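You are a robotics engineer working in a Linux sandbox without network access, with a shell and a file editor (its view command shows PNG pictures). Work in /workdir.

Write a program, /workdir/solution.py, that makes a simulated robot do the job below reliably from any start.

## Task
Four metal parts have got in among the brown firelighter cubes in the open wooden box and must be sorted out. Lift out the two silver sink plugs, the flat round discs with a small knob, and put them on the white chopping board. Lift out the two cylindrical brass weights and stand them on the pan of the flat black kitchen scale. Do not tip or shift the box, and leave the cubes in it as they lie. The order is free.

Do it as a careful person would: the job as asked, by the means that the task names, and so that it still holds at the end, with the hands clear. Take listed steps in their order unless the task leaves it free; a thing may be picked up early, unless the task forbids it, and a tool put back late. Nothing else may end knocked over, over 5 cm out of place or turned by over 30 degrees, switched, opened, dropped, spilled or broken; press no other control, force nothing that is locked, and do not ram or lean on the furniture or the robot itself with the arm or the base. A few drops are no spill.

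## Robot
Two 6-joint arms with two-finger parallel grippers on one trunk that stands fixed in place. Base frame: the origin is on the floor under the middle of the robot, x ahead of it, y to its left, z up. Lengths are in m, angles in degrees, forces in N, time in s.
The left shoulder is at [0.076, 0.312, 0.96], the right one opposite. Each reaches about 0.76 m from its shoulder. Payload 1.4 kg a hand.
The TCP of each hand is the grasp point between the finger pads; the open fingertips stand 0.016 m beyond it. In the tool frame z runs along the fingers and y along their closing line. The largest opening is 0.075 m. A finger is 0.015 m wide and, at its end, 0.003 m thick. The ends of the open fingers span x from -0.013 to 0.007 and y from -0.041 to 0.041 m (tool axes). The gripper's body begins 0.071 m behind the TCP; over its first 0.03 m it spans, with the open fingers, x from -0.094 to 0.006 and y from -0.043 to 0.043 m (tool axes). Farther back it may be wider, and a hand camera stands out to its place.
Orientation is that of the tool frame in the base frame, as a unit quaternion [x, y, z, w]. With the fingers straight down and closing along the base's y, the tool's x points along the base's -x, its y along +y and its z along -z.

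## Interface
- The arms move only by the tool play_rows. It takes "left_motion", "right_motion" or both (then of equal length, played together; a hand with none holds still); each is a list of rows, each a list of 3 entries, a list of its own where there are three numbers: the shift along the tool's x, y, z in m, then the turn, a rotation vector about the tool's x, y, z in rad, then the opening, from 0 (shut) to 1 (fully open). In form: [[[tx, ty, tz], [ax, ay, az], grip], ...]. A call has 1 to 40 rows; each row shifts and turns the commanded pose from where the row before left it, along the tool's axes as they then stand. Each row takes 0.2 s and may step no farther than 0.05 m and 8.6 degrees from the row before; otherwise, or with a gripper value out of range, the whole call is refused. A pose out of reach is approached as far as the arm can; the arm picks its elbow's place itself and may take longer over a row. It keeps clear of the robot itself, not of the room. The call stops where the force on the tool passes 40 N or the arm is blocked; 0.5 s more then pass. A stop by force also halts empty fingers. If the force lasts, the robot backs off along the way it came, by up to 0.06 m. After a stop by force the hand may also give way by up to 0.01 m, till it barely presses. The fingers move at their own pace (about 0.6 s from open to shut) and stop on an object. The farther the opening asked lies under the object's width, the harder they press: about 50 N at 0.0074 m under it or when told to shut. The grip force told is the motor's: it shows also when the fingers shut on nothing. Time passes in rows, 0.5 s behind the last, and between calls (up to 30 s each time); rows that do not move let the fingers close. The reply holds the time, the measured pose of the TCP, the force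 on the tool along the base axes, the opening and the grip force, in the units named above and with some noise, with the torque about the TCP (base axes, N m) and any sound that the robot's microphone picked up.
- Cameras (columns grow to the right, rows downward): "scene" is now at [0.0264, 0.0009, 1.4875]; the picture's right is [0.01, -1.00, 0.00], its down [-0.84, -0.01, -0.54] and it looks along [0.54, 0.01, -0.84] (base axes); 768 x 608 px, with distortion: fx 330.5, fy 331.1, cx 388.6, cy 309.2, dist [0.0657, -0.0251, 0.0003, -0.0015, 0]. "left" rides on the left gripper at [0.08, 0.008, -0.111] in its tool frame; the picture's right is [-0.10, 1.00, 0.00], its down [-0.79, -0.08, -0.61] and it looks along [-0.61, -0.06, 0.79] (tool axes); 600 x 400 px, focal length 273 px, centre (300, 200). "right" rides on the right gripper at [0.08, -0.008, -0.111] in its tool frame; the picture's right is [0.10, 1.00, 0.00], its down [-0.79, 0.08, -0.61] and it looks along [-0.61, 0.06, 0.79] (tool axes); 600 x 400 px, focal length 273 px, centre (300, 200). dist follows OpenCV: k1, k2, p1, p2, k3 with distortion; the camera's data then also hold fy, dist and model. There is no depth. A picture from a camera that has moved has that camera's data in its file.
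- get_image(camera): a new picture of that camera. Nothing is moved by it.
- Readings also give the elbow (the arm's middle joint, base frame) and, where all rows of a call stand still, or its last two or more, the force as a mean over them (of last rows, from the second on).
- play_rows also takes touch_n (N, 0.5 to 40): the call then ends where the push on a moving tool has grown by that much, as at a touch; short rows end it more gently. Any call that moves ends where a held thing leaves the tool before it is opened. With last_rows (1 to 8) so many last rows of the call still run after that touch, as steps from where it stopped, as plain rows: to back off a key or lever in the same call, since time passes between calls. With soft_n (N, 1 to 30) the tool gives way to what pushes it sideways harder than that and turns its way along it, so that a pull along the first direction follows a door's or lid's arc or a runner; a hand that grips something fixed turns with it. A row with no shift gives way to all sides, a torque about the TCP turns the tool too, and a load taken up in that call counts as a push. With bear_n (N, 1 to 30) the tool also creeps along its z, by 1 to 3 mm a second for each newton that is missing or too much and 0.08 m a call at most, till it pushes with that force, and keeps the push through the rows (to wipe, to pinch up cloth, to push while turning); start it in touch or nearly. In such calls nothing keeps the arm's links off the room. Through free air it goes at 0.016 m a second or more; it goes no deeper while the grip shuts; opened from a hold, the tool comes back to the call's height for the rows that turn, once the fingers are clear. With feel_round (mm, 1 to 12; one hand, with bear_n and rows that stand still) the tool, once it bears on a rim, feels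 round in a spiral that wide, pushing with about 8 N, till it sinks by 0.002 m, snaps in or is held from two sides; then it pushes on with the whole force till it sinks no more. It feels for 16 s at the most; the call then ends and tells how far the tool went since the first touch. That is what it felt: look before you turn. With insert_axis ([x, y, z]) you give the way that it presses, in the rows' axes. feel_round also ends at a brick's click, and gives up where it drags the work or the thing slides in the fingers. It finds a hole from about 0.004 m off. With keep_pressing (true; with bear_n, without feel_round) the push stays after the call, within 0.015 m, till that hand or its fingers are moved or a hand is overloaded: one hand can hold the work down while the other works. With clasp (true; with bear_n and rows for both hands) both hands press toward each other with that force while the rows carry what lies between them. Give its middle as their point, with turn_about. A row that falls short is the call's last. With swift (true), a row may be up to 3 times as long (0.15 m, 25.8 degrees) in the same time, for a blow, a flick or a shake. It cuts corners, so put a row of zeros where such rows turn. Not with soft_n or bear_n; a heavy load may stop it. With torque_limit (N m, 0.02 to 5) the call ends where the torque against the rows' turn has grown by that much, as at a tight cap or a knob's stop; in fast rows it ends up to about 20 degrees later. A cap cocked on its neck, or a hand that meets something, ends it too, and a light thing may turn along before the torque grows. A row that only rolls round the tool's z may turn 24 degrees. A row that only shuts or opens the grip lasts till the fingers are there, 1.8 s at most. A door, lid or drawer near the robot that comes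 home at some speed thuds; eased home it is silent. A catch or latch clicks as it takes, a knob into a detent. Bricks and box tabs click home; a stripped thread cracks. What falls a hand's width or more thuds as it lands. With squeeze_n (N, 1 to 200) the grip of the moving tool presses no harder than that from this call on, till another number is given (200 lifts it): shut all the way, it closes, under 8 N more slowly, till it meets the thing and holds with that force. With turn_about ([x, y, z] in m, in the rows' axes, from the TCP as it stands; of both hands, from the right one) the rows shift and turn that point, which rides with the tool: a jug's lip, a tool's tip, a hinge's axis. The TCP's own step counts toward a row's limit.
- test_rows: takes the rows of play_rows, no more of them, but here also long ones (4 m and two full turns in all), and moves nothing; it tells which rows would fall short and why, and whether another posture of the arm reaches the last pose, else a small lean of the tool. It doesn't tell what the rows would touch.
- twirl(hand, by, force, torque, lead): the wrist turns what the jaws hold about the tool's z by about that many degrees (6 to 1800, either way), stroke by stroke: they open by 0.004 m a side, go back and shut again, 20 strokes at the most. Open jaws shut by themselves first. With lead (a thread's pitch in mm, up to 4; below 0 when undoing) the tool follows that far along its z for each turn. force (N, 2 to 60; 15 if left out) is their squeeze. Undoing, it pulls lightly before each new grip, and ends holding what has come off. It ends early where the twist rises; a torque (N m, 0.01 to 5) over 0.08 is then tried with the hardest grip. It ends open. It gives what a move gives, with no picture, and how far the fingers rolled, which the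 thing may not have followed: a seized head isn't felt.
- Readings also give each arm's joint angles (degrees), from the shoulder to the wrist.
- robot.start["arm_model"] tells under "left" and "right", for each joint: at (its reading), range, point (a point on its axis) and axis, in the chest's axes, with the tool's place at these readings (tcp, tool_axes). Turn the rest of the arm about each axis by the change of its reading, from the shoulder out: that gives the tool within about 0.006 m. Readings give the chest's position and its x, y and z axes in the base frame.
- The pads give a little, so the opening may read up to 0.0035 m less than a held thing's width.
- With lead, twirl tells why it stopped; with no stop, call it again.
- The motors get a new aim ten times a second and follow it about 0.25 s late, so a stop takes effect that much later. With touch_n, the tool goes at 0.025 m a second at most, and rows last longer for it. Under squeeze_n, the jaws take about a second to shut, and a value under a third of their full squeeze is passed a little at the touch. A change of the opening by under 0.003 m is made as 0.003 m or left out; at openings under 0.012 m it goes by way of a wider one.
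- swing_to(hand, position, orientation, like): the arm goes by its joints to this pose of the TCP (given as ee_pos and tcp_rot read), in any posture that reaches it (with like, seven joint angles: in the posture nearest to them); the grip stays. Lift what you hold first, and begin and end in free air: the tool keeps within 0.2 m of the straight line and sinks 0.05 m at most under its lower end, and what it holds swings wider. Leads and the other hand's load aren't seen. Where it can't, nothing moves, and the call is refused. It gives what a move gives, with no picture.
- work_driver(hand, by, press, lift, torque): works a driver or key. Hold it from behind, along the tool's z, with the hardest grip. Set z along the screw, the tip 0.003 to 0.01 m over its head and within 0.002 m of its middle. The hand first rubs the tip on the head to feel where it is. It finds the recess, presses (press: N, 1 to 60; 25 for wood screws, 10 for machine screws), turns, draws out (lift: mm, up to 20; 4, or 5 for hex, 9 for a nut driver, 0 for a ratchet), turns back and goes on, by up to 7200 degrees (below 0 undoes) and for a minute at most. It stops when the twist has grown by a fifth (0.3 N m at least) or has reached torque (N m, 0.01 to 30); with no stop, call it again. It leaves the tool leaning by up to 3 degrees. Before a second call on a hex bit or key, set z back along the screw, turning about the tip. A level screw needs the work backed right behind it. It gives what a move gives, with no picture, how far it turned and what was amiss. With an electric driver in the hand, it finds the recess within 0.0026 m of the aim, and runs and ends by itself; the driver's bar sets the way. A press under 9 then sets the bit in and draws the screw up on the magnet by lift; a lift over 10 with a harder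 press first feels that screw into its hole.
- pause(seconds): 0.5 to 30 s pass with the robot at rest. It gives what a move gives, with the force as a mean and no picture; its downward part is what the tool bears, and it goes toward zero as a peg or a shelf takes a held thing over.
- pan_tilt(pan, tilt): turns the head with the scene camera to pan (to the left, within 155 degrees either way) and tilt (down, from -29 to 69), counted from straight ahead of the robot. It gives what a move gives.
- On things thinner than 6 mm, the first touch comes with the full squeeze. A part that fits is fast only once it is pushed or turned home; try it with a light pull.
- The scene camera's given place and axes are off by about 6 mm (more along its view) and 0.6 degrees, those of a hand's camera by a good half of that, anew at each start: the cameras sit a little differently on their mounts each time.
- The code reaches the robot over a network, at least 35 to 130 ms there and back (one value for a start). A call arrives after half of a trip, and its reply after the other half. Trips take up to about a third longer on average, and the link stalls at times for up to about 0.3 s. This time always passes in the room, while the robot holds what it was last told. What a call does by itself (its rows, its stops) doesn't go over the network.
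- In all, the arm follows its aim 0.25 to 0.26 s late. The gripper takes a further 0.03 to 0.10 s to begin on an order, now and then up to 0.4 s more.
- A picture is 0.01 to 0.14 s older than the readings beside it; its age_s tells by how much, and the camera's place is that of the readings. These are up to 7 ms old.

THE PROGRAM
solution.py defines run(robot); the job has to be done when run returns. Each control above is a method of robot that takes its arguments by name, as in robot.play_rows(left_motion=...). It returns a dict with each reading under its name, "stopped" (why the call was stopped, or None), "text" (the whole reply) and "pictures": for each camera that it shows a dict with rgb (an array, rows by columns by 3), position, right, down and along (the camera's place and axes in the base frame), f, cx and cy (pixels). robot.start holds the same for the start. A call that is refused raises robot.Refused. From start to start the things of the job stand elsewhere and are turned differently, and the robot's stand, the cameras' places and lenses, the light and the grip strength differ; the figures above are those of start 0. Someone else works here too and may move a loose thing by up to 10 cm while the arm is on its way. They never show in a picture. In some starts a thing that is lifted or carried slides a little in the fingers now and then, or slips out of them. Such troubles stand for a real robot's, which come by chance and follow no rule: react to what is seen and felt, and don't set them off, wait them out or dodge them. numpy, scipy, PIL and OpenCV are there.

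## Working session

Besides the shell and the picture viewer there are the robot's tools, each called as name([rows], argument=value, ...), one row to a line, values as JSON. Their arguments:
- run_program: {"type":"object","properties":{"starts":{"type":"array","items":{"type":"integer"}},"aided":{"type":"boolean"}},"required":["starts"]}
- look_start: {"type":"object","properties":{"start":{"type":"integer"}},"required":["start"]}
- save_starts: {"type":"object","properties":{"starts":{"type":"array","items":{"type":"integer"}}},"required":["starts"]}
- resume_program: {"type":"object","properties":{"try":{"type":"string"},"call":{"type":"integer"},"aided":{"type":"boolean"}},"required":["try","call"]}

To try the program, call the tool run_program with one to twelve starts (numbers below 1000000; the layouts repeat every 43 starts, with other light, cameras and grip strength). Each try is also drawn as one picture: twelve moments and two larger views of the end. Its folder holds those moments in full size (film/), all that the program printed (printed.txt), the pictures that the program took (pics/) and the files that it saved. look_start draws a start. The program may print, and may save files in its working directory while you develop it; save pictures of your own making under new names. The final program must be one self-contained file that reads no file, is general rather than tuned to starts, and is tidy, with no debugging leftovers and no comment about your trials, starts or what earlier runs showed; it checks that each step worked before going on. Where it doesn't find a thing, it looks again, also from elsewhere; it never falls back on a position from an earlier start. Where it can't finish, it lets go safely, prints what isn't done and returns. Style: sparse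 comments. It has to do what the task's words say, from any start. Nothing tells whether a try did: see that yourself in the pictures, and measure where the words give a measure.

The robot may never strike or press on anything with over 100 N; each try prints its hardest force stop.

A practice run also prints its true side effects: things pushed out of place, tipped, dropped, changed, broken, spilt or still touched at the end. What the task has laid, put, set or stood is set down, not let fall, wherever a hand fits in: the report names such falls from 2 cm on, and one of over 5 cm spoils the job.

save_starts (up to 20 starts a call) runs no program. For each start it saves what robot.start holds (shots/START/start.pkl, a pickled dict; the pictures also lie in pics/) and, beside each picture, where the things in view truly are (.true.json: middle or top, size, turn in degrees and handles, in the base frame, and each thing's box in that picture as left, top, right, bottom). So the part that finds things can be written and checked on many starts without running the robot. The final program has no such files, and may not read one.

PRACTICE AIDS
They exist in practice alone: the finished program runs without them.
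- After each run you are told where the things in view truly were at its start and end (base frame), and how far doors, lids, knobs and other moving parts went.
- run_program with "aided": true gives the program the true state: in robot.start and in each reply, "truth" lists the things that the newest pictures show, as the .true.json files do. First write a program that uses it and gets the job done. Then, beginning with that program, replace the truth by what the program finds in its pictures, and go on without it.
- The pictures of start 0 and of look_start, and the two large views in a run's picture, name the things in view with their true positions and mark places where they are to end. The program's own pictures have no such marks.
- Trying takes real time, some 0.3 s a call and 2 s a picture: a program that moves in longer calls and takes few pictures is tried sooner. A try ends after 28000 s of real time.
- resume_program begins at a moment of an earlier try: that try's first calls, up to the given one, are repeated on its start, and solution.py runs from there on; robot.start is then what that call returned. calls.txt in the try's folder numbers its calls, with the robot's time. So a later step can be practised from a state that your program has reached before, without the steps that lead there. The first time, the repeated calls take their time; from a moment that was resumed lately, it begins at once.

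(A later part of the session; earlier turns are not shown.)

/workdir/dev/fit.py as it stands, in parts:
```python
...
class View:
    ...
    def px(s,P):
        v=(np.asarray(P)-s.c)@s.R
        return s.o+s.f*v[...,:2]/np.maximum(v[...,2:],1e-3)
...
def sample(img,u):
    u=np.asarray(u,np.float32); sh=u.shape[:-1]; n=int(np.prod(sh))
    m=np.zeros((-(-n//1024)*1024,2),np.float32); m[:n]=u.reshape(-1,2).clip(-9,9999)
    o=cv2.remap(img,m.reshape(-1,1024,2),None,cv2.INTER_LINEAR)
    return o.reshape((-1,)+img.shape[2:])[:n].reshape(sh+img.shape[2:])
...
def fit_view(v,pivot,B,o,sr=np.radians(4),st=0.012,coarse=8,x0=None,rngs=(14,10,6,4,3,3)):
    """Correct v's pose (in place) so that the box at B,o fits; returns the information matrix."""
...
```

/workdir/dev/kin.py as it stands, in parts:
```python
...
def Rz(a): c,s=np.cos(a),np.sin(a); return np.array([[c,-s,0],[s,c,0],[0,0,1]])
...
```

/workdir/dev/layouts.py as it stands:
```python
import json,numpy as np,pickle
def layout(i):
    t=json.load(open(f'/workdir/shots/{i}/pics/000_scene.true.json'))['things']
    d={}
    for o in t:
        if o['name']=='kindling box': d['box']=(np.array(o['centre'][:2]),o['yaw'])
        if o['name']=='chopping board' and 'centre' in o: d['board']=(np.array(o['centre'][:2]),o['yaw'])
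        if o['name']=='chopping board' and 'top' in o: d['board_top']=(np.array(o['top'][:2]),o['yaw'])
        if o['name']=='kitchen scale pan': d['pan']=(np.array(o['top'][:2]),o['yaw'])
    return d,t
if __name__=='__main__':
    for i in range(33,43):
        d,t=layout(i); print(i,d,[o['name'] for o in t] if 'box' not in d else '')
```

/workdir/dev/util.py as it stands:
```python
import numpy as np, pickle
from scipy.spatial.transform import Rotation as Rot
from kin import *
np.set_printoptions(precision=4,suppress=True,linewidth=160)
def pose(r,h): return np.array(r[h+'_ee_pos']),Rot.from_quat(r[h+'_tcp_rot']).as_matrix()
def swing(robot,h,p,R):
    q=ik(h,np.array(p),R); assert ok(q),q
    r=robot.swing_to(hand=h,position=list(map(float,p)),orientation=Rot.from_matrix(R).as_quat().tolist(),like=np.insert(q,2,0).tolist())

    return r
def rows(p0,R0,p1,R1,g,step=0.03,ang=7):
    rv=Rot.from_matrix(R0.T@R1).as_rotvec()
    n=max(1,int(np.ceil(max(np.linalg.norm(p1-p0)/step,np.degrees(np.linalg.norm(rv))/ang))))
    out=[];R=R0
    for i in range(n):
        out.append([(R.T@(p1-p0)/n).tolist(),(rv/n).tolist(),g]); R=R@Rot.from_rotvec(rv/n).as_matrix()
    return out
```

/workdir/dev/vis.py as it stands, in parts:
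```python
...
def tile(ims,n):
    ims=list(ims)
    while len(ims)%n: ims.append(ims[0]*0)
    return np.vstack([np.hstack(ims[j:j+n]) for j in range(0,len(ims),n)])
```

```bash
cd /workdir; cat dev/fit.py; cat dev/plan0.py; cat dev/vis.py
```

```text
import numpy as np, cv2
from scipy.spatial.transform import Rotation as Rot
from kin import *
HX,HY,WALL,TOP,RIM,FLOOR=0.075,0.15,0.007,0.91,0.98,0.917
BEV=0.0
def rot(v): return cv2.Rodrigues(np.asarray(v,float))[0]
class View:
    def __init__(s,p):
        s.rgb=p['rgb'].astype(np.float32); s.c=np.array(p['position'],float)
        u,_,vt=np.linalg.svd(np.array([p['right'],p['down'],p['along']],float).T); s.R=u@vt
        s.f,s.o=p['f'],np.array([p['cx'],p['cy']])
        if 'dist' in p:
            K=np.array([[p['f'],0,p['cx']],[0,p['fy'],p['cy']],[0,0,1]]); N=K.copy(); N[1,1]=p['f']
            m=cv2.initUndistortRectifyMap(K,np.array(p['dist'],float),None,N,s.rgb.shape[1::-1],cv2.CV_32FC1)
            s.rgb=cv2.remap(s.rgb,*m,cv2.INTER_CUBIC).clip(0,255)
        s.free=np.ones(s.rgb.shape[:2],np.float32); s.free[:2]=s.free[-2:]=0; s.free[:,:2]=s.free[:,-2:]=0
    def px(s,P):
        v=(np.asarray(P)-s.c)@s.R
        return s.o+s.f*v[...,:2]/np.maximum(v[...,2:],1e-3)
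    def ray(s,u):
        u=(np.asarray(u,float)-s.o)/s.f
        return np.concatenate([u,np.ones(u.shape[:-1]+(1,))],-1)@s.R.T
    def hit(s,u,z):
        d=s.ray(u); return s.c+d*((z-s.c[2])/d[...,2:])
def sample(img,u):
    u=np.asarray(u,np.float32); sh=u.shape[:-1]; n=int(np.prod(sh))
    m=np.zeros((-(-n//1024)*1024,2),np.float32); m[:n]=u.reshape(-1,2).clip(-9,9999)
    o=cv2.remap(img,m.reshape(-1,1024,2),None,cv2.INTER_LINEAR)
    return o.reshape((-1,)+img.shape[2:])[:n].reshape(sh+img.shape[2:])
def woodness(rgb):
    r,g,b=cv2.split(cv2.GaussianBlur(rgb,(0,0),0.8))
    return np.clip((r-b-10)/(0.25*r+12),0,1)*np.clip((r-g)/(0.08*r+3),0,1)
def mask_fingers(v,h,w):
    s=1 if h=='left' else -1
    c=np.array([0.08,0.008*s,-0.111]); al=np.array([-0.61,-0.06*s,0.79]); ri=np.array([-0.10*s,1,0]); al/=np.linalg.norm(al); ri-=al*(al@ri); ri/=np.linalg.norm(ri)
    R=np.array([ri,np.cross(al,ri),al]).T
    for g in(-1,1):
        P=np.array([[x,g*(w/2+y),z] for x,y,z in((0.007,-.003,.02),(0.007,.008,.02),(-.012,-.003,.02),(-.012,.008,.02),(.008,.036,-.06),(.008,-.003,-.06),(-.08,-.004,-.06),(-.08,.036,-.06))])
        q=(P-c)@R; u=v.o+v.f*q[:,:2]/q[:,2:]
        cv2.fillConvexPoly(v.free,cv2.convexHull(u.round().astype(np.int32)),0)
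    v.free[275:]=0
PAR=dict(rho=0.0028,wall=0.0074,foot=-0.0004,hx=0.0746,hy=0.15,rim=0.9803)
def box_edges(eye,step=0.005):
    out=[]; rho,wall,RIM=PAR['rho'],PAR['wall'],PAR['rim']
    cs=np.array([[1,1],[-1,1],[-1,-1],[1,-1]]); H=np.array([PAR['hx'],PAR['hy']])
    def add(a,b,kind,inward):
        a,b=np.array(a),np.array(b); L=np.linalg.norm(b-a); n=int(round(L/0.01)*0.01/step)
        t=np.linspace(0.08,0.92,n)[:,None]; d=(b-a)/L
        m=np.cross(d,a-eye); m*=np.sign(m@inward)/np.linalg.norm(m)
        out.append(np.hstack([a+(b-a)*t-rho*m,np.tile(np.r_[d,m,kind],(n,1))]))
    ns=[(cs[i]+cs[(i+1)%4])/2 for i in range(4)]
    front=[eye[:2]@n>np.array([HX,HY])@np.abs(n) for n in ns]
    for i in range(4):
        a,b,n=cs[i],cs[(i+1)%4],ns[i]
        if front[i]:
            add([*(a*(H-rho)),TOP+rho+PAR['foot']],[*(b*(H-rho)),TOP+rho+PAR['foot']],1,[*-n,1])
        else:
            add([*(a*(H-rho)),RIM-rho],[*(b*(H-rho)),RIM-rho],0,[*-n,-1])
        if eye[:2]@n>np.array([HX,HY])@np.abs(n)-WALL:
            add([*(a*(H-wall+rho)),RIM-rho],[*(b*(H-wall+rho)),RIM-rho],2,[*n,-1])
        if front[i]!=front[i-1]:
            add([*(a*(H-rho)),TOP],[*(a*(H-rho)),0.98],3,[*-a,0])
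    E=np.vstack(out)
    return E[:,:3],E[:,3:6],E[:,6:9],E[:,9].astype(int)
def normals(v,P,D,I):
    u=v.px(P); t=v.px(P+1e-4*D)-u; n=np.stack([-t[:,1],t[:,0]],1); n/=np.linalg.norm(n,axis=1,keepdims=True)+1e-12
    return u,n*np.sign(((v.px(P+1e-4*I)-u)*n).sum(1))[:,None]
def measure(v,W,L,u,n,kind,rng):
    s=np.arange(-rng-4,rng+4.01,0.5); t=np.stack([-n[:,1],n[:,0]],1)
    U=u[:,None,None]+s[None,:,None,None]*n[:,None,None]+np.array([-2,0,2])[None,None,:,None]*t[:,None,None]
    w=sample(W,U).mean(2); c=sample(v.rgb,U).mean(2); l=sample(L,U).mean(2); f=sample(v.free,U).min(2)
    k=np.arange(8,len(s)-8)
    box=lambda a,i,j:np.mean([a[:,k+m] for m in range(i,j+1)],0)
    grad=np.linalg.norm(c[:,k+1]-c[:,k-1],axis=2)/(np.linalg.norm(c[:,k],axis=2)+40)
    dw=np.clip(box(w,3,8)-box(w,-8,-3),0,1)
    dl=np.clip(box(l,2,4)-box(l,-4,-2),0,0.5)*2*box(w,2,5)
    sc=np.where((kind==2)[:,None],dl,dw)*np.sqrt(grad)*(box(f,-7,7)>0.99)*np.exp(-0.5*(s[k]/rng)**2)
    j=sc.argmax(1); i=np.arange(len(u))
    g=np.linalg.norm(c[:,2:]-c[:,:-2],axis=2)
    win=(k[j]-1)[:,None]+np.arange(-4,5); gw=np.take_along_axis(g,win,1); gw=np.clip(gw-0.5*gw.max(1,keepdims=True),0,None)+1e-9
    off=(s[win+1]*gw).sum(1)/gw.sum(1)
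    return off,np.clip(sc[i,j]/0.15,0,1)*(sc[i,j]>0.03),sample(v.free,u)>0.99
def fit_view(v,pivot,B,o,sr=np.radians(4),st=0.012,coarse=8,x0=None,rngs=(14,10,6,4,3,3)):
    """Correct v's pose (in place) so that the box at B,o fits; returns the information matrix."""
    W=woodness(v.rgb); L=np.log(cv2.GaussianBlur(v.rgb,(0,0),0.6)@np.float32([.5,.5,0])+12)
    c0,R0=v.c.copy(),v.R.copy()
    def setp(x):
        Q=rot(x[:3]); v.R=Q@R0; v.c=pivot+Q@(c0-pivot)+x[3:]
    def edges():
        P,D,I,k=box_edges(B.T@(v.c-o)); P=P@B.T+o; m=((P-v.c)@v.R)[:,2]>0.03
        return P[m],D[m]@B.T,I[m]@B.T,k[m]
    x=np.zeros(6) if x0 is None else x0.copy()
    if coarse:
        P,D,I,k=edges(); u,n=normals(v,P,D,I); m=k!=2; u,n=u[m],n[m]; d=v.ray(u)@v.R
        Wb=cv2.GaussianBlur(W,(0,0),2); g=np.radians(np.arange(-coarse,coarse+.1,0.8))
        rv=np.stack(np.meshgrid(g,g,np.radians([-6,-3,0,3,6])),-1).reshape(-1,3)
        q=np.einsum('kji,nj->kni',Rot.from_rotvec(rv).as_matrix(),d); U=v.o+v.f*q[...,:2]/q[...,2:]
        fr=sample(v.free,U+5*n)*sample(v.free,U-5*n)
        sc=((sample(Wb,U+5*n)-sample(Wb,U-5*n)-0.1)*fr).sum(1)
        r=R0@rv[sc.argmax()]; x=np.r_[r,(c0-pivot)-rot(r)@(c0-pivot)]
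    Pi=np.diag([sr**-2]*3+[st**-2]*3)
    for rng in rngs:
        setp(x); P,D,I,k=edges(); u,n=normals(v,P,D,I)
        off,wt,vis=measure(v,W,L,u,n,k,rng); tgt=u+off[:,None]*n
        wt=wt*np.where(k==1,0.4,1)
        for it in range(5):
            setp(x); u1=v.px(P); r=((tgt-u1)*n).sum(1); J=np.zeros((len(P),6))
            for a in range(6):
                setp(x+1e-5*np.eye(6)[a]); J[:,a]=((v.px(P)-u1)*n).sum(1)/1e-5
            w=wt/(1+(r/(0.2*rng))**2)**2/1.5**2
            H=J.T@(w[:,None]*J); x=x+np.linalg.solve(H+Pi,J.T@(w*r)-Pi@x)
    setp(x); good=(np.abs(r)<1.2)&(wt>0.1)
    return dict(x=x,H=H,q=good.sum()/max(1,vis.sum()),n=good.sum(),r=r,k=k,good=good,tgt=tgt,vis=vis,P=P,J=J,w=w,nrm=n)
def mount(h):
    s=1 if h=='left' else -1
    ri=np.array([-0.0978*s,0.9952,0]); al=np.array([-0.6091,-0.0598*s,0.7908]); al/=np.linalg.norm(al); ri-=al*(al@ri); ri/=np.linalg.norm(ri)
    return np.array([0.0804,0.0079*s,-0.1113 if s>0 else -0.1104]),np.array([ri,np.cross(al,ri),al]).T
def tool_of(v,h):
    c,M=mount(h); R=v.R@M.T
    return v.c-R@c,R
OUTLINE=np.array([[7.5,41.2,11],[7.5,42,1],[7.5,44.3,-9],[7.5,50,-25.5],[7.5,59,-45.7],[0.5,37.5,13],[-5.5,37.5,10],[-11,37.5,5.8],[-26,37.5,-15]])/1000
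def fit_mount(h,rgbs,f=272.9,o=np.array([300,200.])):
    c,M=mount(h); segs=[]
    G=[]
    for im in rgbs:
        L=np.sqrt(cv2.GaussianBlur(im.astype(np.float32).mean(2),(0,0),0.8)+5); G.append((cv2.Sobel(L,-1,1,0)/8,cv2.Sobel(L,-1,0,1)/8))
    px=lambda P:(lambda q:o+f*q[...,:2]/q[...,2:])((P-c)@M)
    for s in(-1,1):
        for i in (0,1,2,3,5,6,7):
            a,b=OUTLINE[i:i+2]*[1,s,1]; n=max(3,int(np.linalg.norm(px(a)-px(b))/3)); t=px(b)-px(a); t/=np.linalg.norm(t)
            nn=np.array([t[1],-t[0]]); nn*=np.sign(nn[0])*s*(1 if i<4 else -1)
            Rsp=sum(np.tanh(np.maximum(gx*nn[0]+gy*nn[1],-0.4*(gx*nn[0]+gy*nn[1]))/0.8) for gx,gy in G)/len(G)
            segs.append((a+(b-a)*((np.arange(n)+.5)/n)[:,None],Rsp.astype(np.float32)))
    t=np.zeros(3)
    for span,n in(([.009,.009,.024],19),([.001,.001,.003],9)):
        T=t+np.stack(np.meshgrid(*[np.linspace(-a,a,n) for a in span]),-1).reshape(-1,3)@M.T
        sc=sum(sample(Rsp,px(P[None]-T[:,None])).sum(1) for P,Rsp in segs)/sum(len(P) for P,_ in segs)
        t=T[sc.argmax()]
    return t,sc.max()
import numpy as np,sys
from kin import *
from layouts import layout
from fit import mount
def hand_points(h,w):
    z=np.arange(0.016,-0.0711,-0.004); th=np.interp(-z,[-.016,0,.01,.025,.046,.06],[.003,.0045,.007,.0125,.0215,.026]); top=np.interp(-z,[-.016,-.005,.015,.03,.06],[-.006,-.013,-.026,-.043,-.07])
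    P=[np.c_[x+0*z,s*(w/2+y)+0*z,z] for s in(-1,1) for x,y in((.007,0),(.007,th),(top,.002))]
    P.append(np.array([[x,y,zz] for x in(.006,-.045,-.094) for y in np.linspace(-.05,.05,7) for zz in(-.071,-.086,-.101)]))
    c,M=mount(h)
    P.append(np.array([[x,c[1]+y,zz] for x in np.arange(-.01,.08,.006) for y in(-.007,.007) for zz in(-.109,-.123)]))
    g=np.array([-.0125,0,.0125]); P.append(c+(np.stack(np.meshgrid(g,g,g),-1).reshape(-1,3)-[0,0,.012])@M.T)
    return np.vstack(P)
def sd(P,obs):
    d=P[...,2]-0.91
    for c,a,hx,hy,r,top in obs:
        q=P[...,:2]-c; x=np.abs(q@[np.cos(a),np.sin(a)])-hx; y=np.abs(q@[-np.sin(a),np.cos(a)])-hy
        s=np.hypot(np.maximum(x,0),np.maximum(y,0))+np.minimum(np.maximum(x,y),0)-r; z=P[...,2]-top
        d=np.minimum(d,np.hypot(np.maximum(s,0),np.maximum(z,0))+np.minimum(np.maximum(s,z),0))
    return d
def scene(i):
    d,t=layout(i); a=np.radians(d['pan'][1]); B=Rz(a)[:2,:2]; o=d['pan'][0]-B@[-.19,.018]
    W=lambda x,y:o+B@[x,y]
    obs=[(W(0,0),a,.075,.15,0,.917)]+[(W(s*.0715,0),a,.0035,.15,0,.98) for s in(-1,1)]+[(W(0,s*.1465),a,.075,.0035,0,.98) for s in(-1,1)]
    obs+=[(W(*p),a,.013,.015,0,.935) for p in((-.045,-.1),(-.045,-.03),(.045,.03))]+[(W(-.19,0),a,.085,.11,0,.929)]
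    bc,ba=d['board_top']; ba=np.radians(ba-3); obs.append((bc,ba,.125,.175,0,.919))
    parts=dict(p1=W(.02,-.098),p2=W(-.02,.098),w1=W(0,-.03),w2=W(0,.03))
    return obs,parts,(d['pan'][0],a,.073,.07),(bc,ba,.11,.16)
def stretch(h,p,R):
    q=ik(h,p,R)
    if not ok(q,2): return 1
    return np.linalg.norm(np.diff(fk(h,q)[2][[0,2]],axis=0))
GR=dict(p1=(.0225,.032,.034),p2=(.0225,.032,.034),w1=(.019,.036,.012),w2=(.024,.043,.0155))
TI=np.arange(10,72,4)
def best(h,xy,z,w,obs,contact=np.array([-.001,0,.005]),rolls=(0,),mx=0.511):
    P=hand_points(h,w); d=xy-BASE[h][:2]; az=np.degrees(np.arctan2(d[1],d[0])); out=np.full(len(TI),-1.)
    for k,t in enumerate(TI):
        for da in range(-40,41,10):
          for rl in rolls:
            R=tool(az+da,t,rl); p=np.r_[xy,z]-R@contact
            if stretch(h,p,R)>mx: continue
            out[k]=max(out[k],sd(p+P@R.T,obs).min())
    return out
if __name__=='__main__':
  fmt=lambda a:''.join(' ' if x==-1 else '-' if x<0 else str(min(9,int(x*1000))) for x in a)
  print(TI)
  for i in map(int,sys.argv[1:]):
    obs,parts,pan,board=scene(i); line=''
    for n,xy in parts.items():
        gz,w,r=GR[n]; s=f'{i:2d} {n} '
        for h in BASE:
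            c,a,hx,hy=board if n[0]=='p' else pan; m=r+.008
            G=np.array([c+Rz(a)[:2,:2]@[x,y] for x in np.linspace(-hx+m,hx-m,5) for y in np.linspace(-hy+m,hy-m,5)])
            G=G[np.argsort(np.linalg.norm(G-BASE[h][:2],axis=1))[:4]]
            pl=np.max([best(h,g,gz+(.919 if n[0]=='p' else .928),w,obs) for g in G],0)
            s+=f'| {h[0]} pick[{fmt(best(h,xy,.917+gz,w,obs))}] put[{fmt(pl)}]'
        print(s)
import numpy as np, cv2, pickle
from kin import *
def cam(p): return np.array(p['position']),np.array([p['right'],p['down'],p['along']]).T
def proj(P,c,R,p):
    v=(np.asarray(P)-c)@R; z=np.maximum(v[...,2],1e-3)
    return np.stack([p['cx']+p['f']*v[...,0]/z,p['cy']+p['f']*v[...,1]/z],-1)
def rect(hx,hy,z): return np.array([[hx,hy,z],[-hx,hy,z],[-hx,-hy,z],[hx,-hy,z]])
def boxedges():
    E=[]
    for r in (rect(.075,.15,.98),rect(.068,.143,.98),rect(.068,.143,.917)):
        E+=[(r[i],r[(i+1)%4]) for i in range(4)]
    return E
def draw(im,E,c,R,p,col,S=1):
    for a,b in E:
        P=a+(b-a)*np.linspace(0,1,40)[:,None]; P=P[((P-c)@R)[:,2]>0.02]
        for u in proj(P,c,R,p):
            if np.abs(u).max()<5000: cv2.circle(im,(int((u[0]+.5)*S*16-8),int((u[1]+.5)*S*16-8)),14,col,-1,cv2.LINE_AA,4)
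def tile(ims,n):
    ims=list(ims)
    while len(ims)%n: ims.append(ims[0]*0)
    return np.vstack([np.hstack(ims[j:j+n]) for j in range(0,len(ims),n)])
```

View /workdir/start0/pics/000_scene.png

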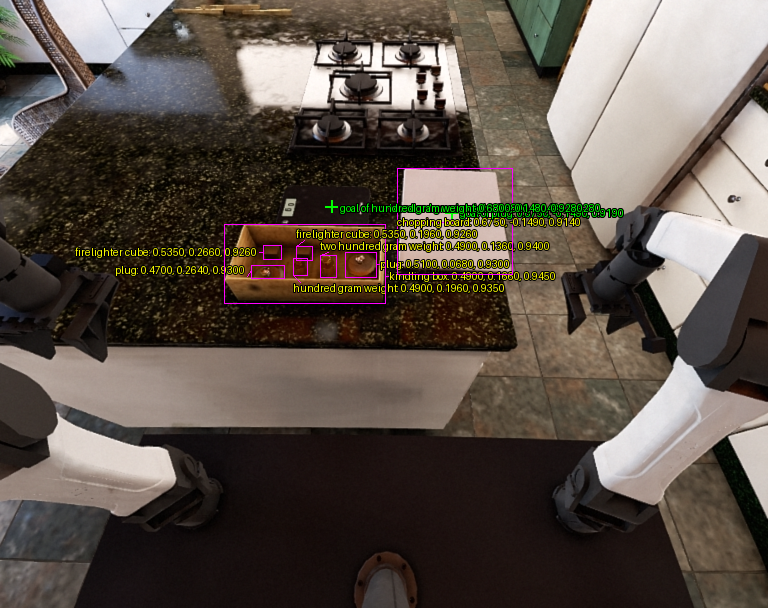

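```bash
cd /workdir/dev; cat > t10.py <<'E'
from layouts import layout
import numpy as np, pickle, cv2
from kin import *
from vis import tile
for i in range(43):
    d,t=layout(i); a=np.radians(d['pan'][1]); o=d['pan'][0]-Rz(a)[:2,:2]@[-.19,.018]
    s=pickle.load(open(f'/workdir/shots/{i}/start.pkl','rb'))
    print(i,o.round(3),d['pan'][1],d['board_top'][0].round(3),d['board_top'][1],s['head pan, tilt'],np.round(s['left_ee_pos'],2),np.round(s['right_ee_pos'],2))
b,L=pickle.load(open('/workdir/runs/009_start0/log.pkl','rb'))
ims=[list(r['pictures'].values())[0]['rgb'] for h,r in L]
cv2.imwrite('/workdir/v/a.png',tile([ims[k] for k in (0,2,4,7,9,11)],2)[:,:,::-1])
E
python t10.py; cat /workdir/solution.py
```

```text
0 [0.49  0.166] 180.0 [ 0.675 -0.149] 90.0 [0.6, 57.6] [0.24 0.46 1.03] [ 0.37 -0.41  0.89]
1 [0.401 0.13 ] -180.0 [ 0.49  -0.215] -79.0 [0.7, 58.0] [0.31 0.3  1.03] [ 0.24 -0.46  1.03]
2 [0.49  0.204] -180.0 [ 0.695 -0.116] 82.0 [-3.4, 53.1] [0.24 0.46 1.03] [ 0.38 -0.41  0.89]
3 [0.49  0.172] 180.0 [ 0.684 -0.257] -179.0 [1.3, 46.3] [0.31 0.3  1.03] [ 0.24 -0.46  1.03]
4 [0.49  0.126] 180.0 [ 0.72  -0.266] 28.0 [-4.2, 56.5] [0.3  0.3  1.03] [ 0.24 -0.47  1.03]
5 [0.49  0.153] -180.0 [ 0.696 -0.185] 82.0 [1.1, 48.6] [0.24 0.46 1.03] [ 0.38 -0.41  0.88]
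6 [0.54  0.112] -180.0 [ 0.682 -0.185] 96.0 [-8.7, 55.1] [0.31 0.3  0.88] [ 0.3  -0.3   0.88]
7 [ 0.49  -0.007] 180.0 [ 0.718 -0.319] -176.0 [-16.8, 52.3] [0.31 0.3  1.03] [ 0.24 -0.46  1.03]
8 [0.49 0.15] 180.0 [ 0.708 -0.216] -74.0 [-1.7, 41.3] [0.31 0.3  1.03] [ 0.24 -0.46  1.03]
9 [ 0.539 -0.07 ] -180.0 [ 0.724 -0.385] 90.0 [-7.1, 49.3] [0.31 0.3  1.03] [ 0.24 -0.46  1.03]
10 [0.49  0.173] 180.0 [ 0.648 -0.147] -85.0 [8.7, 45.6] [0.24 0.46 1.03] [ 0.38 -0.41  0.88]
11 [ 0.476 -0.02 ] -180.0 [ 0.661 -0.335] 90.0 [-2.9, 49.9] [0.31 0.3  0.89] [ 0.31 -0.3   0.88]
12 [0.7   0.007] 135.0 [ 0.576 -0.312] 48.0 [-6.7, 43.4] [0.39 0.3  0.89] [ 0.38 -0.41  0.89]
13 [0.49  0.196] 180.0 [ 0.61  -0.178] 110.0 [1.4, 54.1] [0.24 0.46 1.03] [ 0.38 -0.41  0.89]
14 [0.432 0.08 ] 180.0 [ 0.714 -0.228] 88.0 [-13.3, 50.8] [0.3  0.3  0.89] [ 0.31 -0.3   0.88]
15 [0.49  0.131] -180.0 [ 0.664 -0.221] 113.0 [-1.0, 48.6] [0.3  0.3  1.03] [ 0.24 -0.46  1.03]
16 [0.417 0.13 ] -180.0 [ 0.505 -0.245] 99.0 [-1.7, 57.8] [0.32 0.3  1.03] [ 0.24 -0.46  1.03]
17 [0.49 0.14] -180.0 [ 0.752 -0.206] 5.0 [4.1, 46.2] [0.31 0.3  1.03] [ 0.24 -0.46  1.03]
18 [0.54 0.02] 180.0 [ 0.706 -0.286] -81.0 [-0.5, 40.4] [0.31 0.3  0.89] [ 0.31 -0.3   0.88]
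19 [0.696 0.003] 135.0 [ 0.548 -0.306] 48.0 [-9.6, 40.3] [0.39 0.3  0.89] [ 0.29 -0.38  0.88]
20 [0.49  0.183] -180.0 [ 0.694 -0.183] 101.0 [-4.8, 40.1] [0.31 0.3  1.03] [ 0.24 -0.46  1.03]
21 [0.476 0.13 ] 180.0 [ 0.642 -0.163] -86.0 [-4.7, 36.8] [0.3  0.25 0.89] [ 0.31 -0.3   0.88]
22 [0.638 0.111] 135.0 [ 0.605 -0.337] -117.0 [2.3, 48.6] [0.4  0.3  0.88] [ 0.29 -0.38  0.88]
23 [0.54  0.214] 180.0 [ 0.725 -0.101] 90.0 [5.5, 51.0] [0.31 0.3  0.89] [ 0.4  -0.3   0.88]
24 [0.49  0.162] -180.0 [ 0.624 -0.182] 107.0 [1.4, 49.4] [0.24 0.46 1.03] [ 0.38 -0.41  0.89]
25 [0.606 0.054] 135.0 [ 0.505 -0.28 ] -135.0 [-11.8, 58.7] [0.4  0.3  0.89] [ 0.29 -0.38  0.88]
26 [0.535 0.03 ] 180.0 [ 0.72  -0.285] 90.0 [-8.8, 42.5] [0.31 0.3  1.03] [ 0.24 -0.47  1.03]
27 [0.394 0.13 ] -180.0 [ 0.676 -0.207] -162.0 [5.2, 47.8] [0.24 0.46 1.03] [ 0.38 -0.41  0.89]
28 [0.538 0.18 ] 180.0 [ 0.617 -0.166] -177.0 [-2.4, 46.0] [0.31 0.3  0.89] [ 0.4  -0.3   0.88]
29 [0.52 0.23] 180.0 [ 0.633 -0.139] 83.0 [-4.8, 56.8] [0.24 0.46 1.03] [ 0.38 -0.41  0.88]
30 [0.49  0.141] -180.0 [ 0.632 -0.251] 27.0 [-11.7, 40.6] [0.31 0.3  1.03] [ 0.24 -0.46  1.03]
31 [0.49 0.14] 180.0 [ 0.613 -0.169] 94.0 [-1.4, 39.0] [0.32 0.3  1.03] [ 0.24 -0.46  1.03]
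32 [0.413 0.08 ] 180.0 [ 0.586 -0.283] -79.0 [1.7, 43.8] [0.31 0.3  1.03] [ 0.24 -0.46  1.03]
33 [0.49  0.114] -180.0 [ 0.69  -0.234] 96.0 [-11.1, 40.3] [0.31 0.3  1.03] [ 0.24 -0.46  1.03]
34 [0.679 0.07 ] 135.0 [ 0.565 -0.299] 59.0 [-17.7, 52.1] [0.39 0.3  0.89] [ 0.29 -0.38  0.88]
35 [0.49  0.073] 180.0 [ 0.675 -0.242] 90.0 [-0.5, 44.0] [0.24 0.46 1.03] [ 0.38 -0.41  0.89]
36 [0.411 0.13 ] -180.0 [ 0.708 -0.217] 178.0 [10.8, 48.2] [0.24 0.46 1.03] [ 0.38 -0.41  0.89]
37 [0.408 0.13 ] -180.0 [ 0.712 -0.212] -87.0 [-7.9, 47.8] [0.24 0.46 1.03] [ 0.38 -0.41  0.89]
38 [0.466 0.08 ] -180.0 [ 0.665 -0.242] 90.0 [-16.3, 58.1] [0.31 0.3  0.89] [ 0.31 -0.3   0.88]
39 [0.49  0.214] -180.0 [ 0.717 -0.17 ] 158.0 [3.2, 38.0] [0.22 0.52 1.03] [ 0.24 -0.46  1.03]
40 [0.432 0.08 ] 180.0 [ 0.603 -0.261] 88.0 [-2.9, 43.6] [0.31 0.3  0.88] [ 0.31 -0.3   0.88]
41 [0.49  0.166] 180.0 [ 0.737 -0.185] 178.0 [-1.1, 45.3] [0.24 0.46 1.03] [ 0.38 -0.41  0.89]
42 [ 0.544 -0.07 ] 180.0 [ 0.729 -0.385] 90.0 [-17.6, 43.8] [0.31 0.3  1.03] [ 0.24 -0.46  1.03]
import sys; sys.path.insert(0,'/workdir/dev')
from util import *
def run(robot):
    log=[]
    for h in ('left','right'):
        p,R=pose(robot.start,h)
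        robot.play_rows(**{h+'_motion':rows(p,R,np.r_[p[:2]-[0.03,0],max(p[2],1.02)],R@Ry(-0.4),1)})
        swing(robot,h,BASE[h]+[0.25,0,0.18],tool(0,50))
    for h in ('left','right'):
        for g in (1,0.3):
            for az,t,rl in ((-30,60,0),(-15,45,30),(0,70,-20),(-40,75,40),(20,55,-40),(-35,50,-10)):
                swing(robot,h,BASE[h]+[0.42,0,0.15],tool(az,t,rl))
                r=robot.play_rows(**{h+'_motion':[[[0,0,0],[0,0,0],g]]})
                log.append((h,r[h+'_width'],robot.get_image(camera=h)['pictures'][h]))
        swing(robot,h,BASE[h]+[0.25,0,0.18],tool(0,50))
    pickle.dump(log,open('log.pkl','wb'))
```

View /workdir/v/a.png

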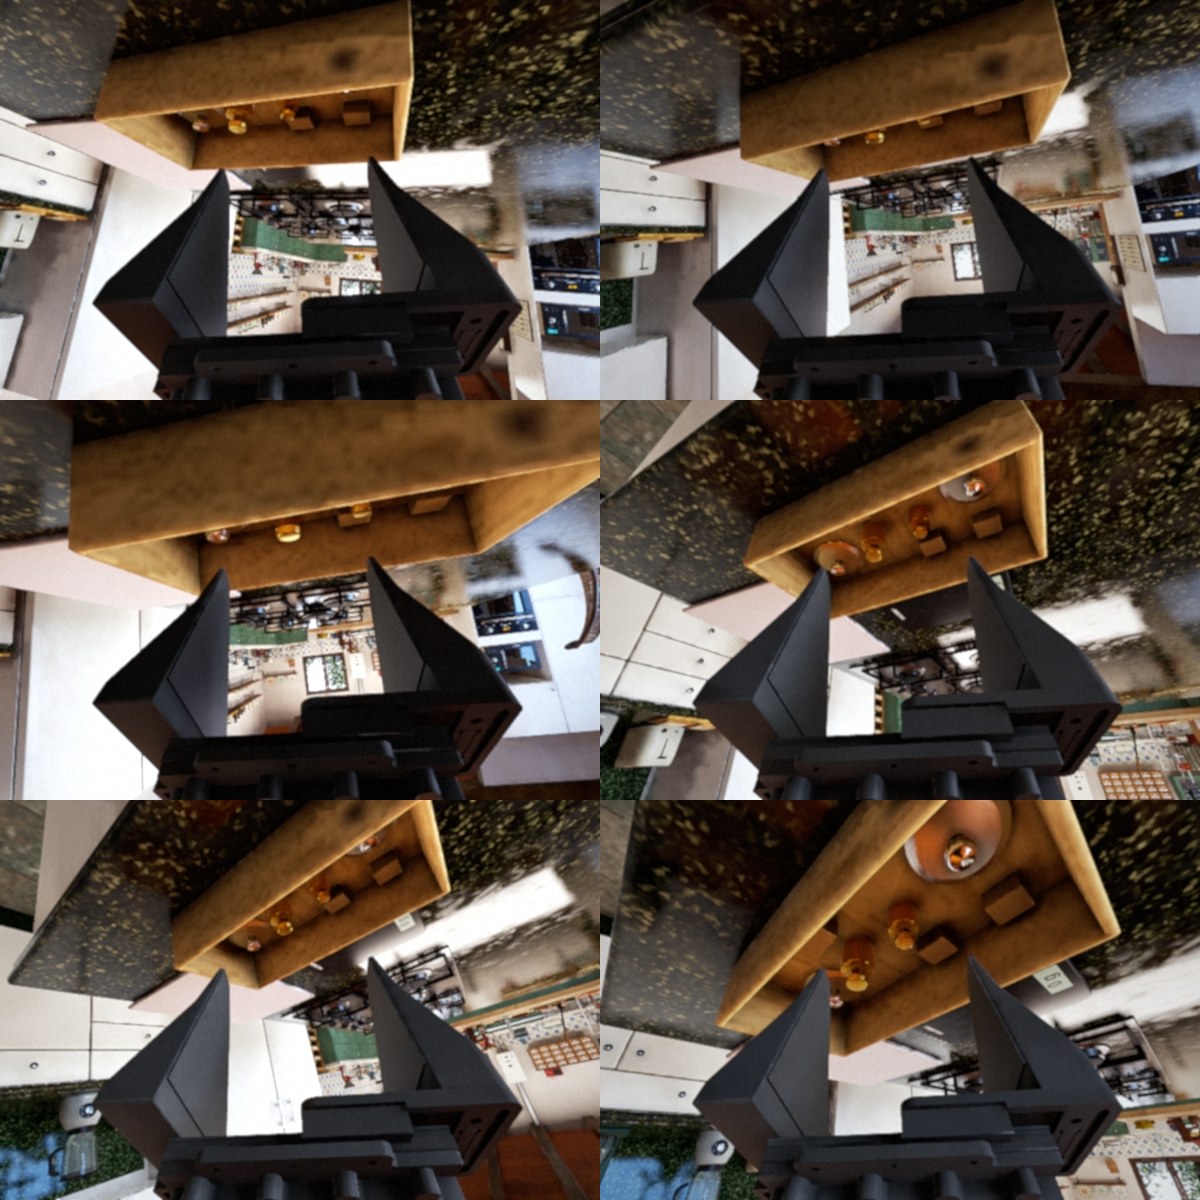

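```bash
cd /workdir/dev; cat > t11.py <<'E'
import sys,pickle,cv2,numpy as np
from fit import *
from vis import tile
ims=[]
for i in map(int,sys.argv[1:]):
    s=pickle.load(open(f'/workdir/shots/{i}/start.pkl','rb')); v=View(s['pictures']['scene'])
    X,Y=np.meshgrid(np.arange(1.0,0.2,-.0025),np.arange(.5,-.62,-.0025),indexing='ij')
    im=sample(v.rgb,v.px(np.stack([X,Y,0*X+.92],-1)))
    im=(255*(im/255)**0.7).astype(np.uint8).copy(); cv2.putText(im,str(i),(5,20),0,.7,(0,255,0),2); ims.append(im)
cv2.imwrite('/workdir/v/a.png',tile(ims,3)[:,:,::-1])
E
python t11.py 1 4 9 12 17 21 22 27 30 34 39 42
```

```text
(no output)
```

View /workdir/v/a.png

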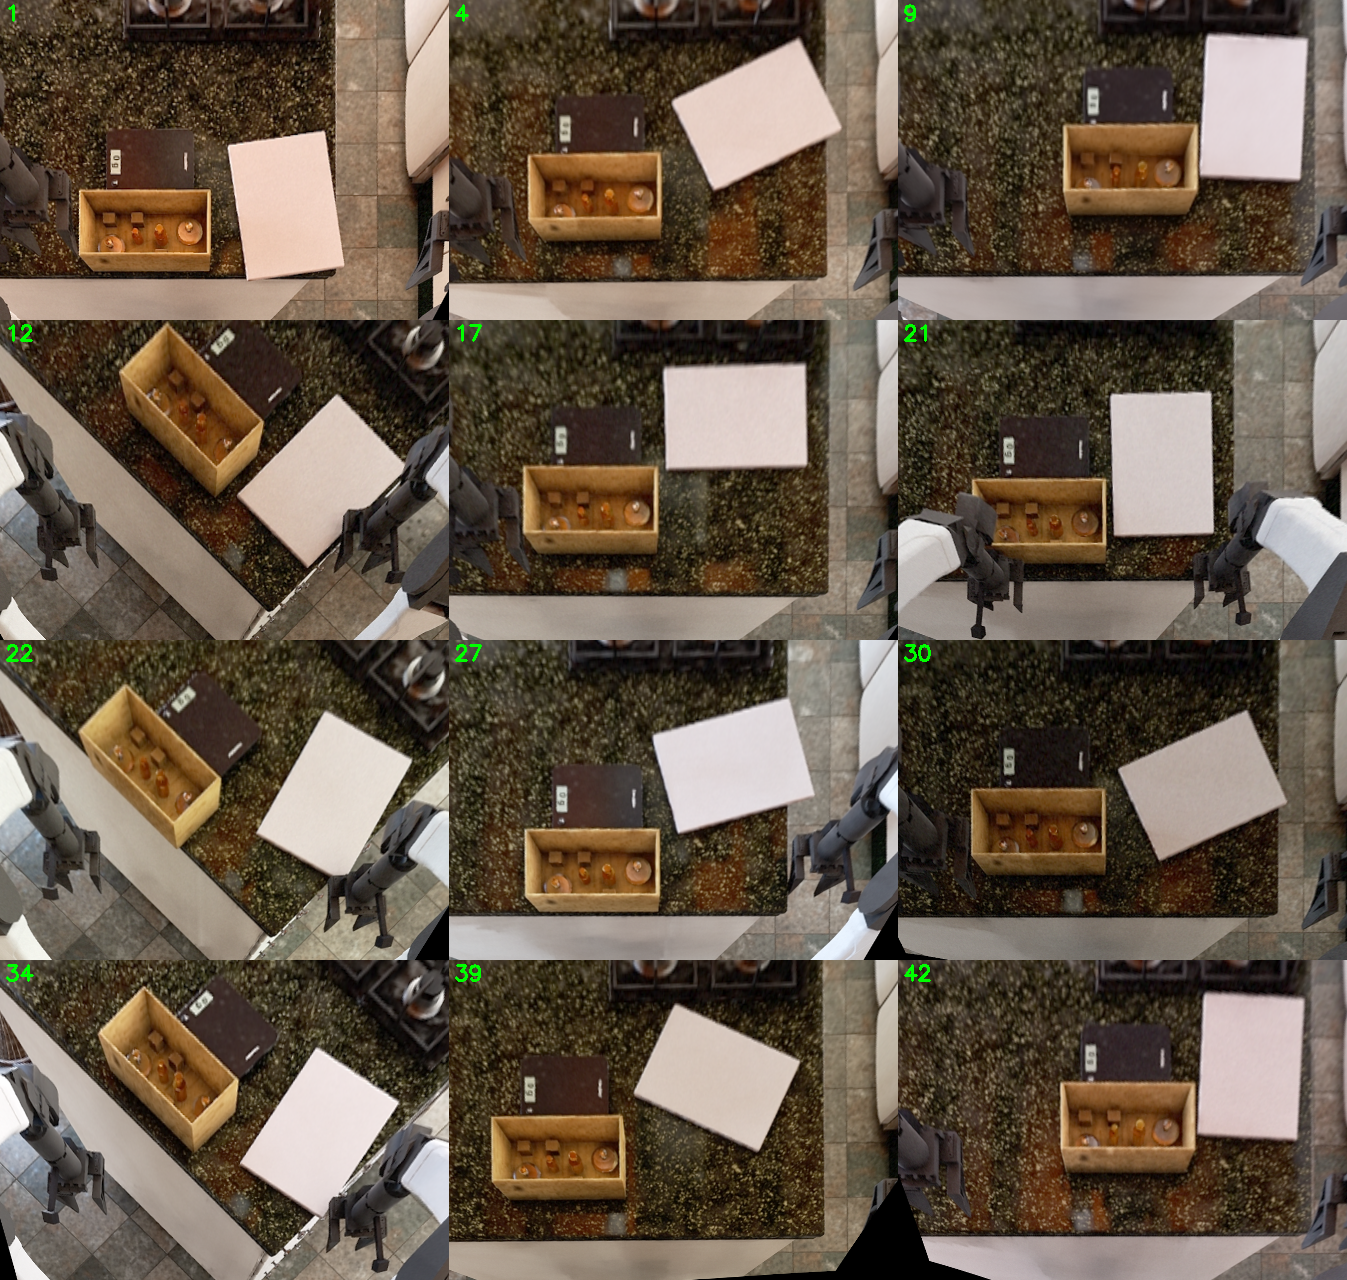

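```bash
cd /workdir/dev; cat > t12.py <<'E'
import sys,pickle,cv2,numpy as np
from fit import *
from layouts import layout
from vis import tile
ims=[]
for i in range(43):
    s=pickle.load(open(f'/workdir/shots/{i}/start.pkl','rb')); v=View(s['pictures']['scene'])
    d,t=layout(i); a=np.radians(d['pan'][1]); B=Rz(a); o=np.r_[d['pan'][0],0]-B@[-.19,.018,0]
    r=fit_view(v,o+[0,0,.95],B,o,sr=np.radians(.6),st=.008,coarse=0,rngs=(8,6,4,3))
    X,Y=np.meshgrid(np.arange(-.12,.12,.0005),np.arange(-.15,.15,.0005),indexing='ij')
    ims.append(sample(v.rgb,v.px(np.stack([X-.19,Y,0*X+.928],-1)@B.T+o)))
    if i==0: print([ (k['name'],k.get('size'),k.get('top'),k.get('centre')) for k in t if 'scale' in k['name'] or 'board' in k['name']])
m=np.median(ims,0); f=lambda im:(255*(im/255)**0.6).astype(np.uint8)
cv2.imwrite('/workdir/v/a.png',tile([f(m),f(ims[30])],2)[:,:,::-1])
for k in (1,12,27,30,39):
    print(k,ims[k][150:300,250:400].mean((0,1)).round(),ims[k][150:300,250:400].std((0,1)).round(),ims[k][:50].mean((0,1)).round(),ims[k][:50].std((0,1)).round(),ims[k][200:280,105:135].mean((0,1)).round())
E
python t12.py
```

```text
[('chopping board', [0.2, 0.3], [0.675, -0.149, 0.919], None), ('kitchen scale pan', [0.146, 0.14], [0.68, 0.148, 0.928], None), ('chopping board', [0.25, 0.35, 0.009], None, [0.675, -0.149, 0.914])]
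1 [44. 23. 15.] [4. 4. 3.] [41. 27. 14.] [22. 19. 14.] [165. 144. 117.]
12 [24. 13.  9.] [3. 3. 3.] [30. 21. 10.] [14. 14. 10.] [132. 130. 105.]
27 [39. 26. 22.] [3. 3. 3.] [39. 33. 21.] [27. 26. 28.] [154. 159. 149.]
30 [10.  6.  5.] [2. 2. 2.] [17. 14.  7.] [13. 12.  9.] [95. 97. 82.]
39 [31. 15. 10.] [2. 2. 2.] [34. 25. 11.] [17. 16. 12.] [138. 135. 110.]
```

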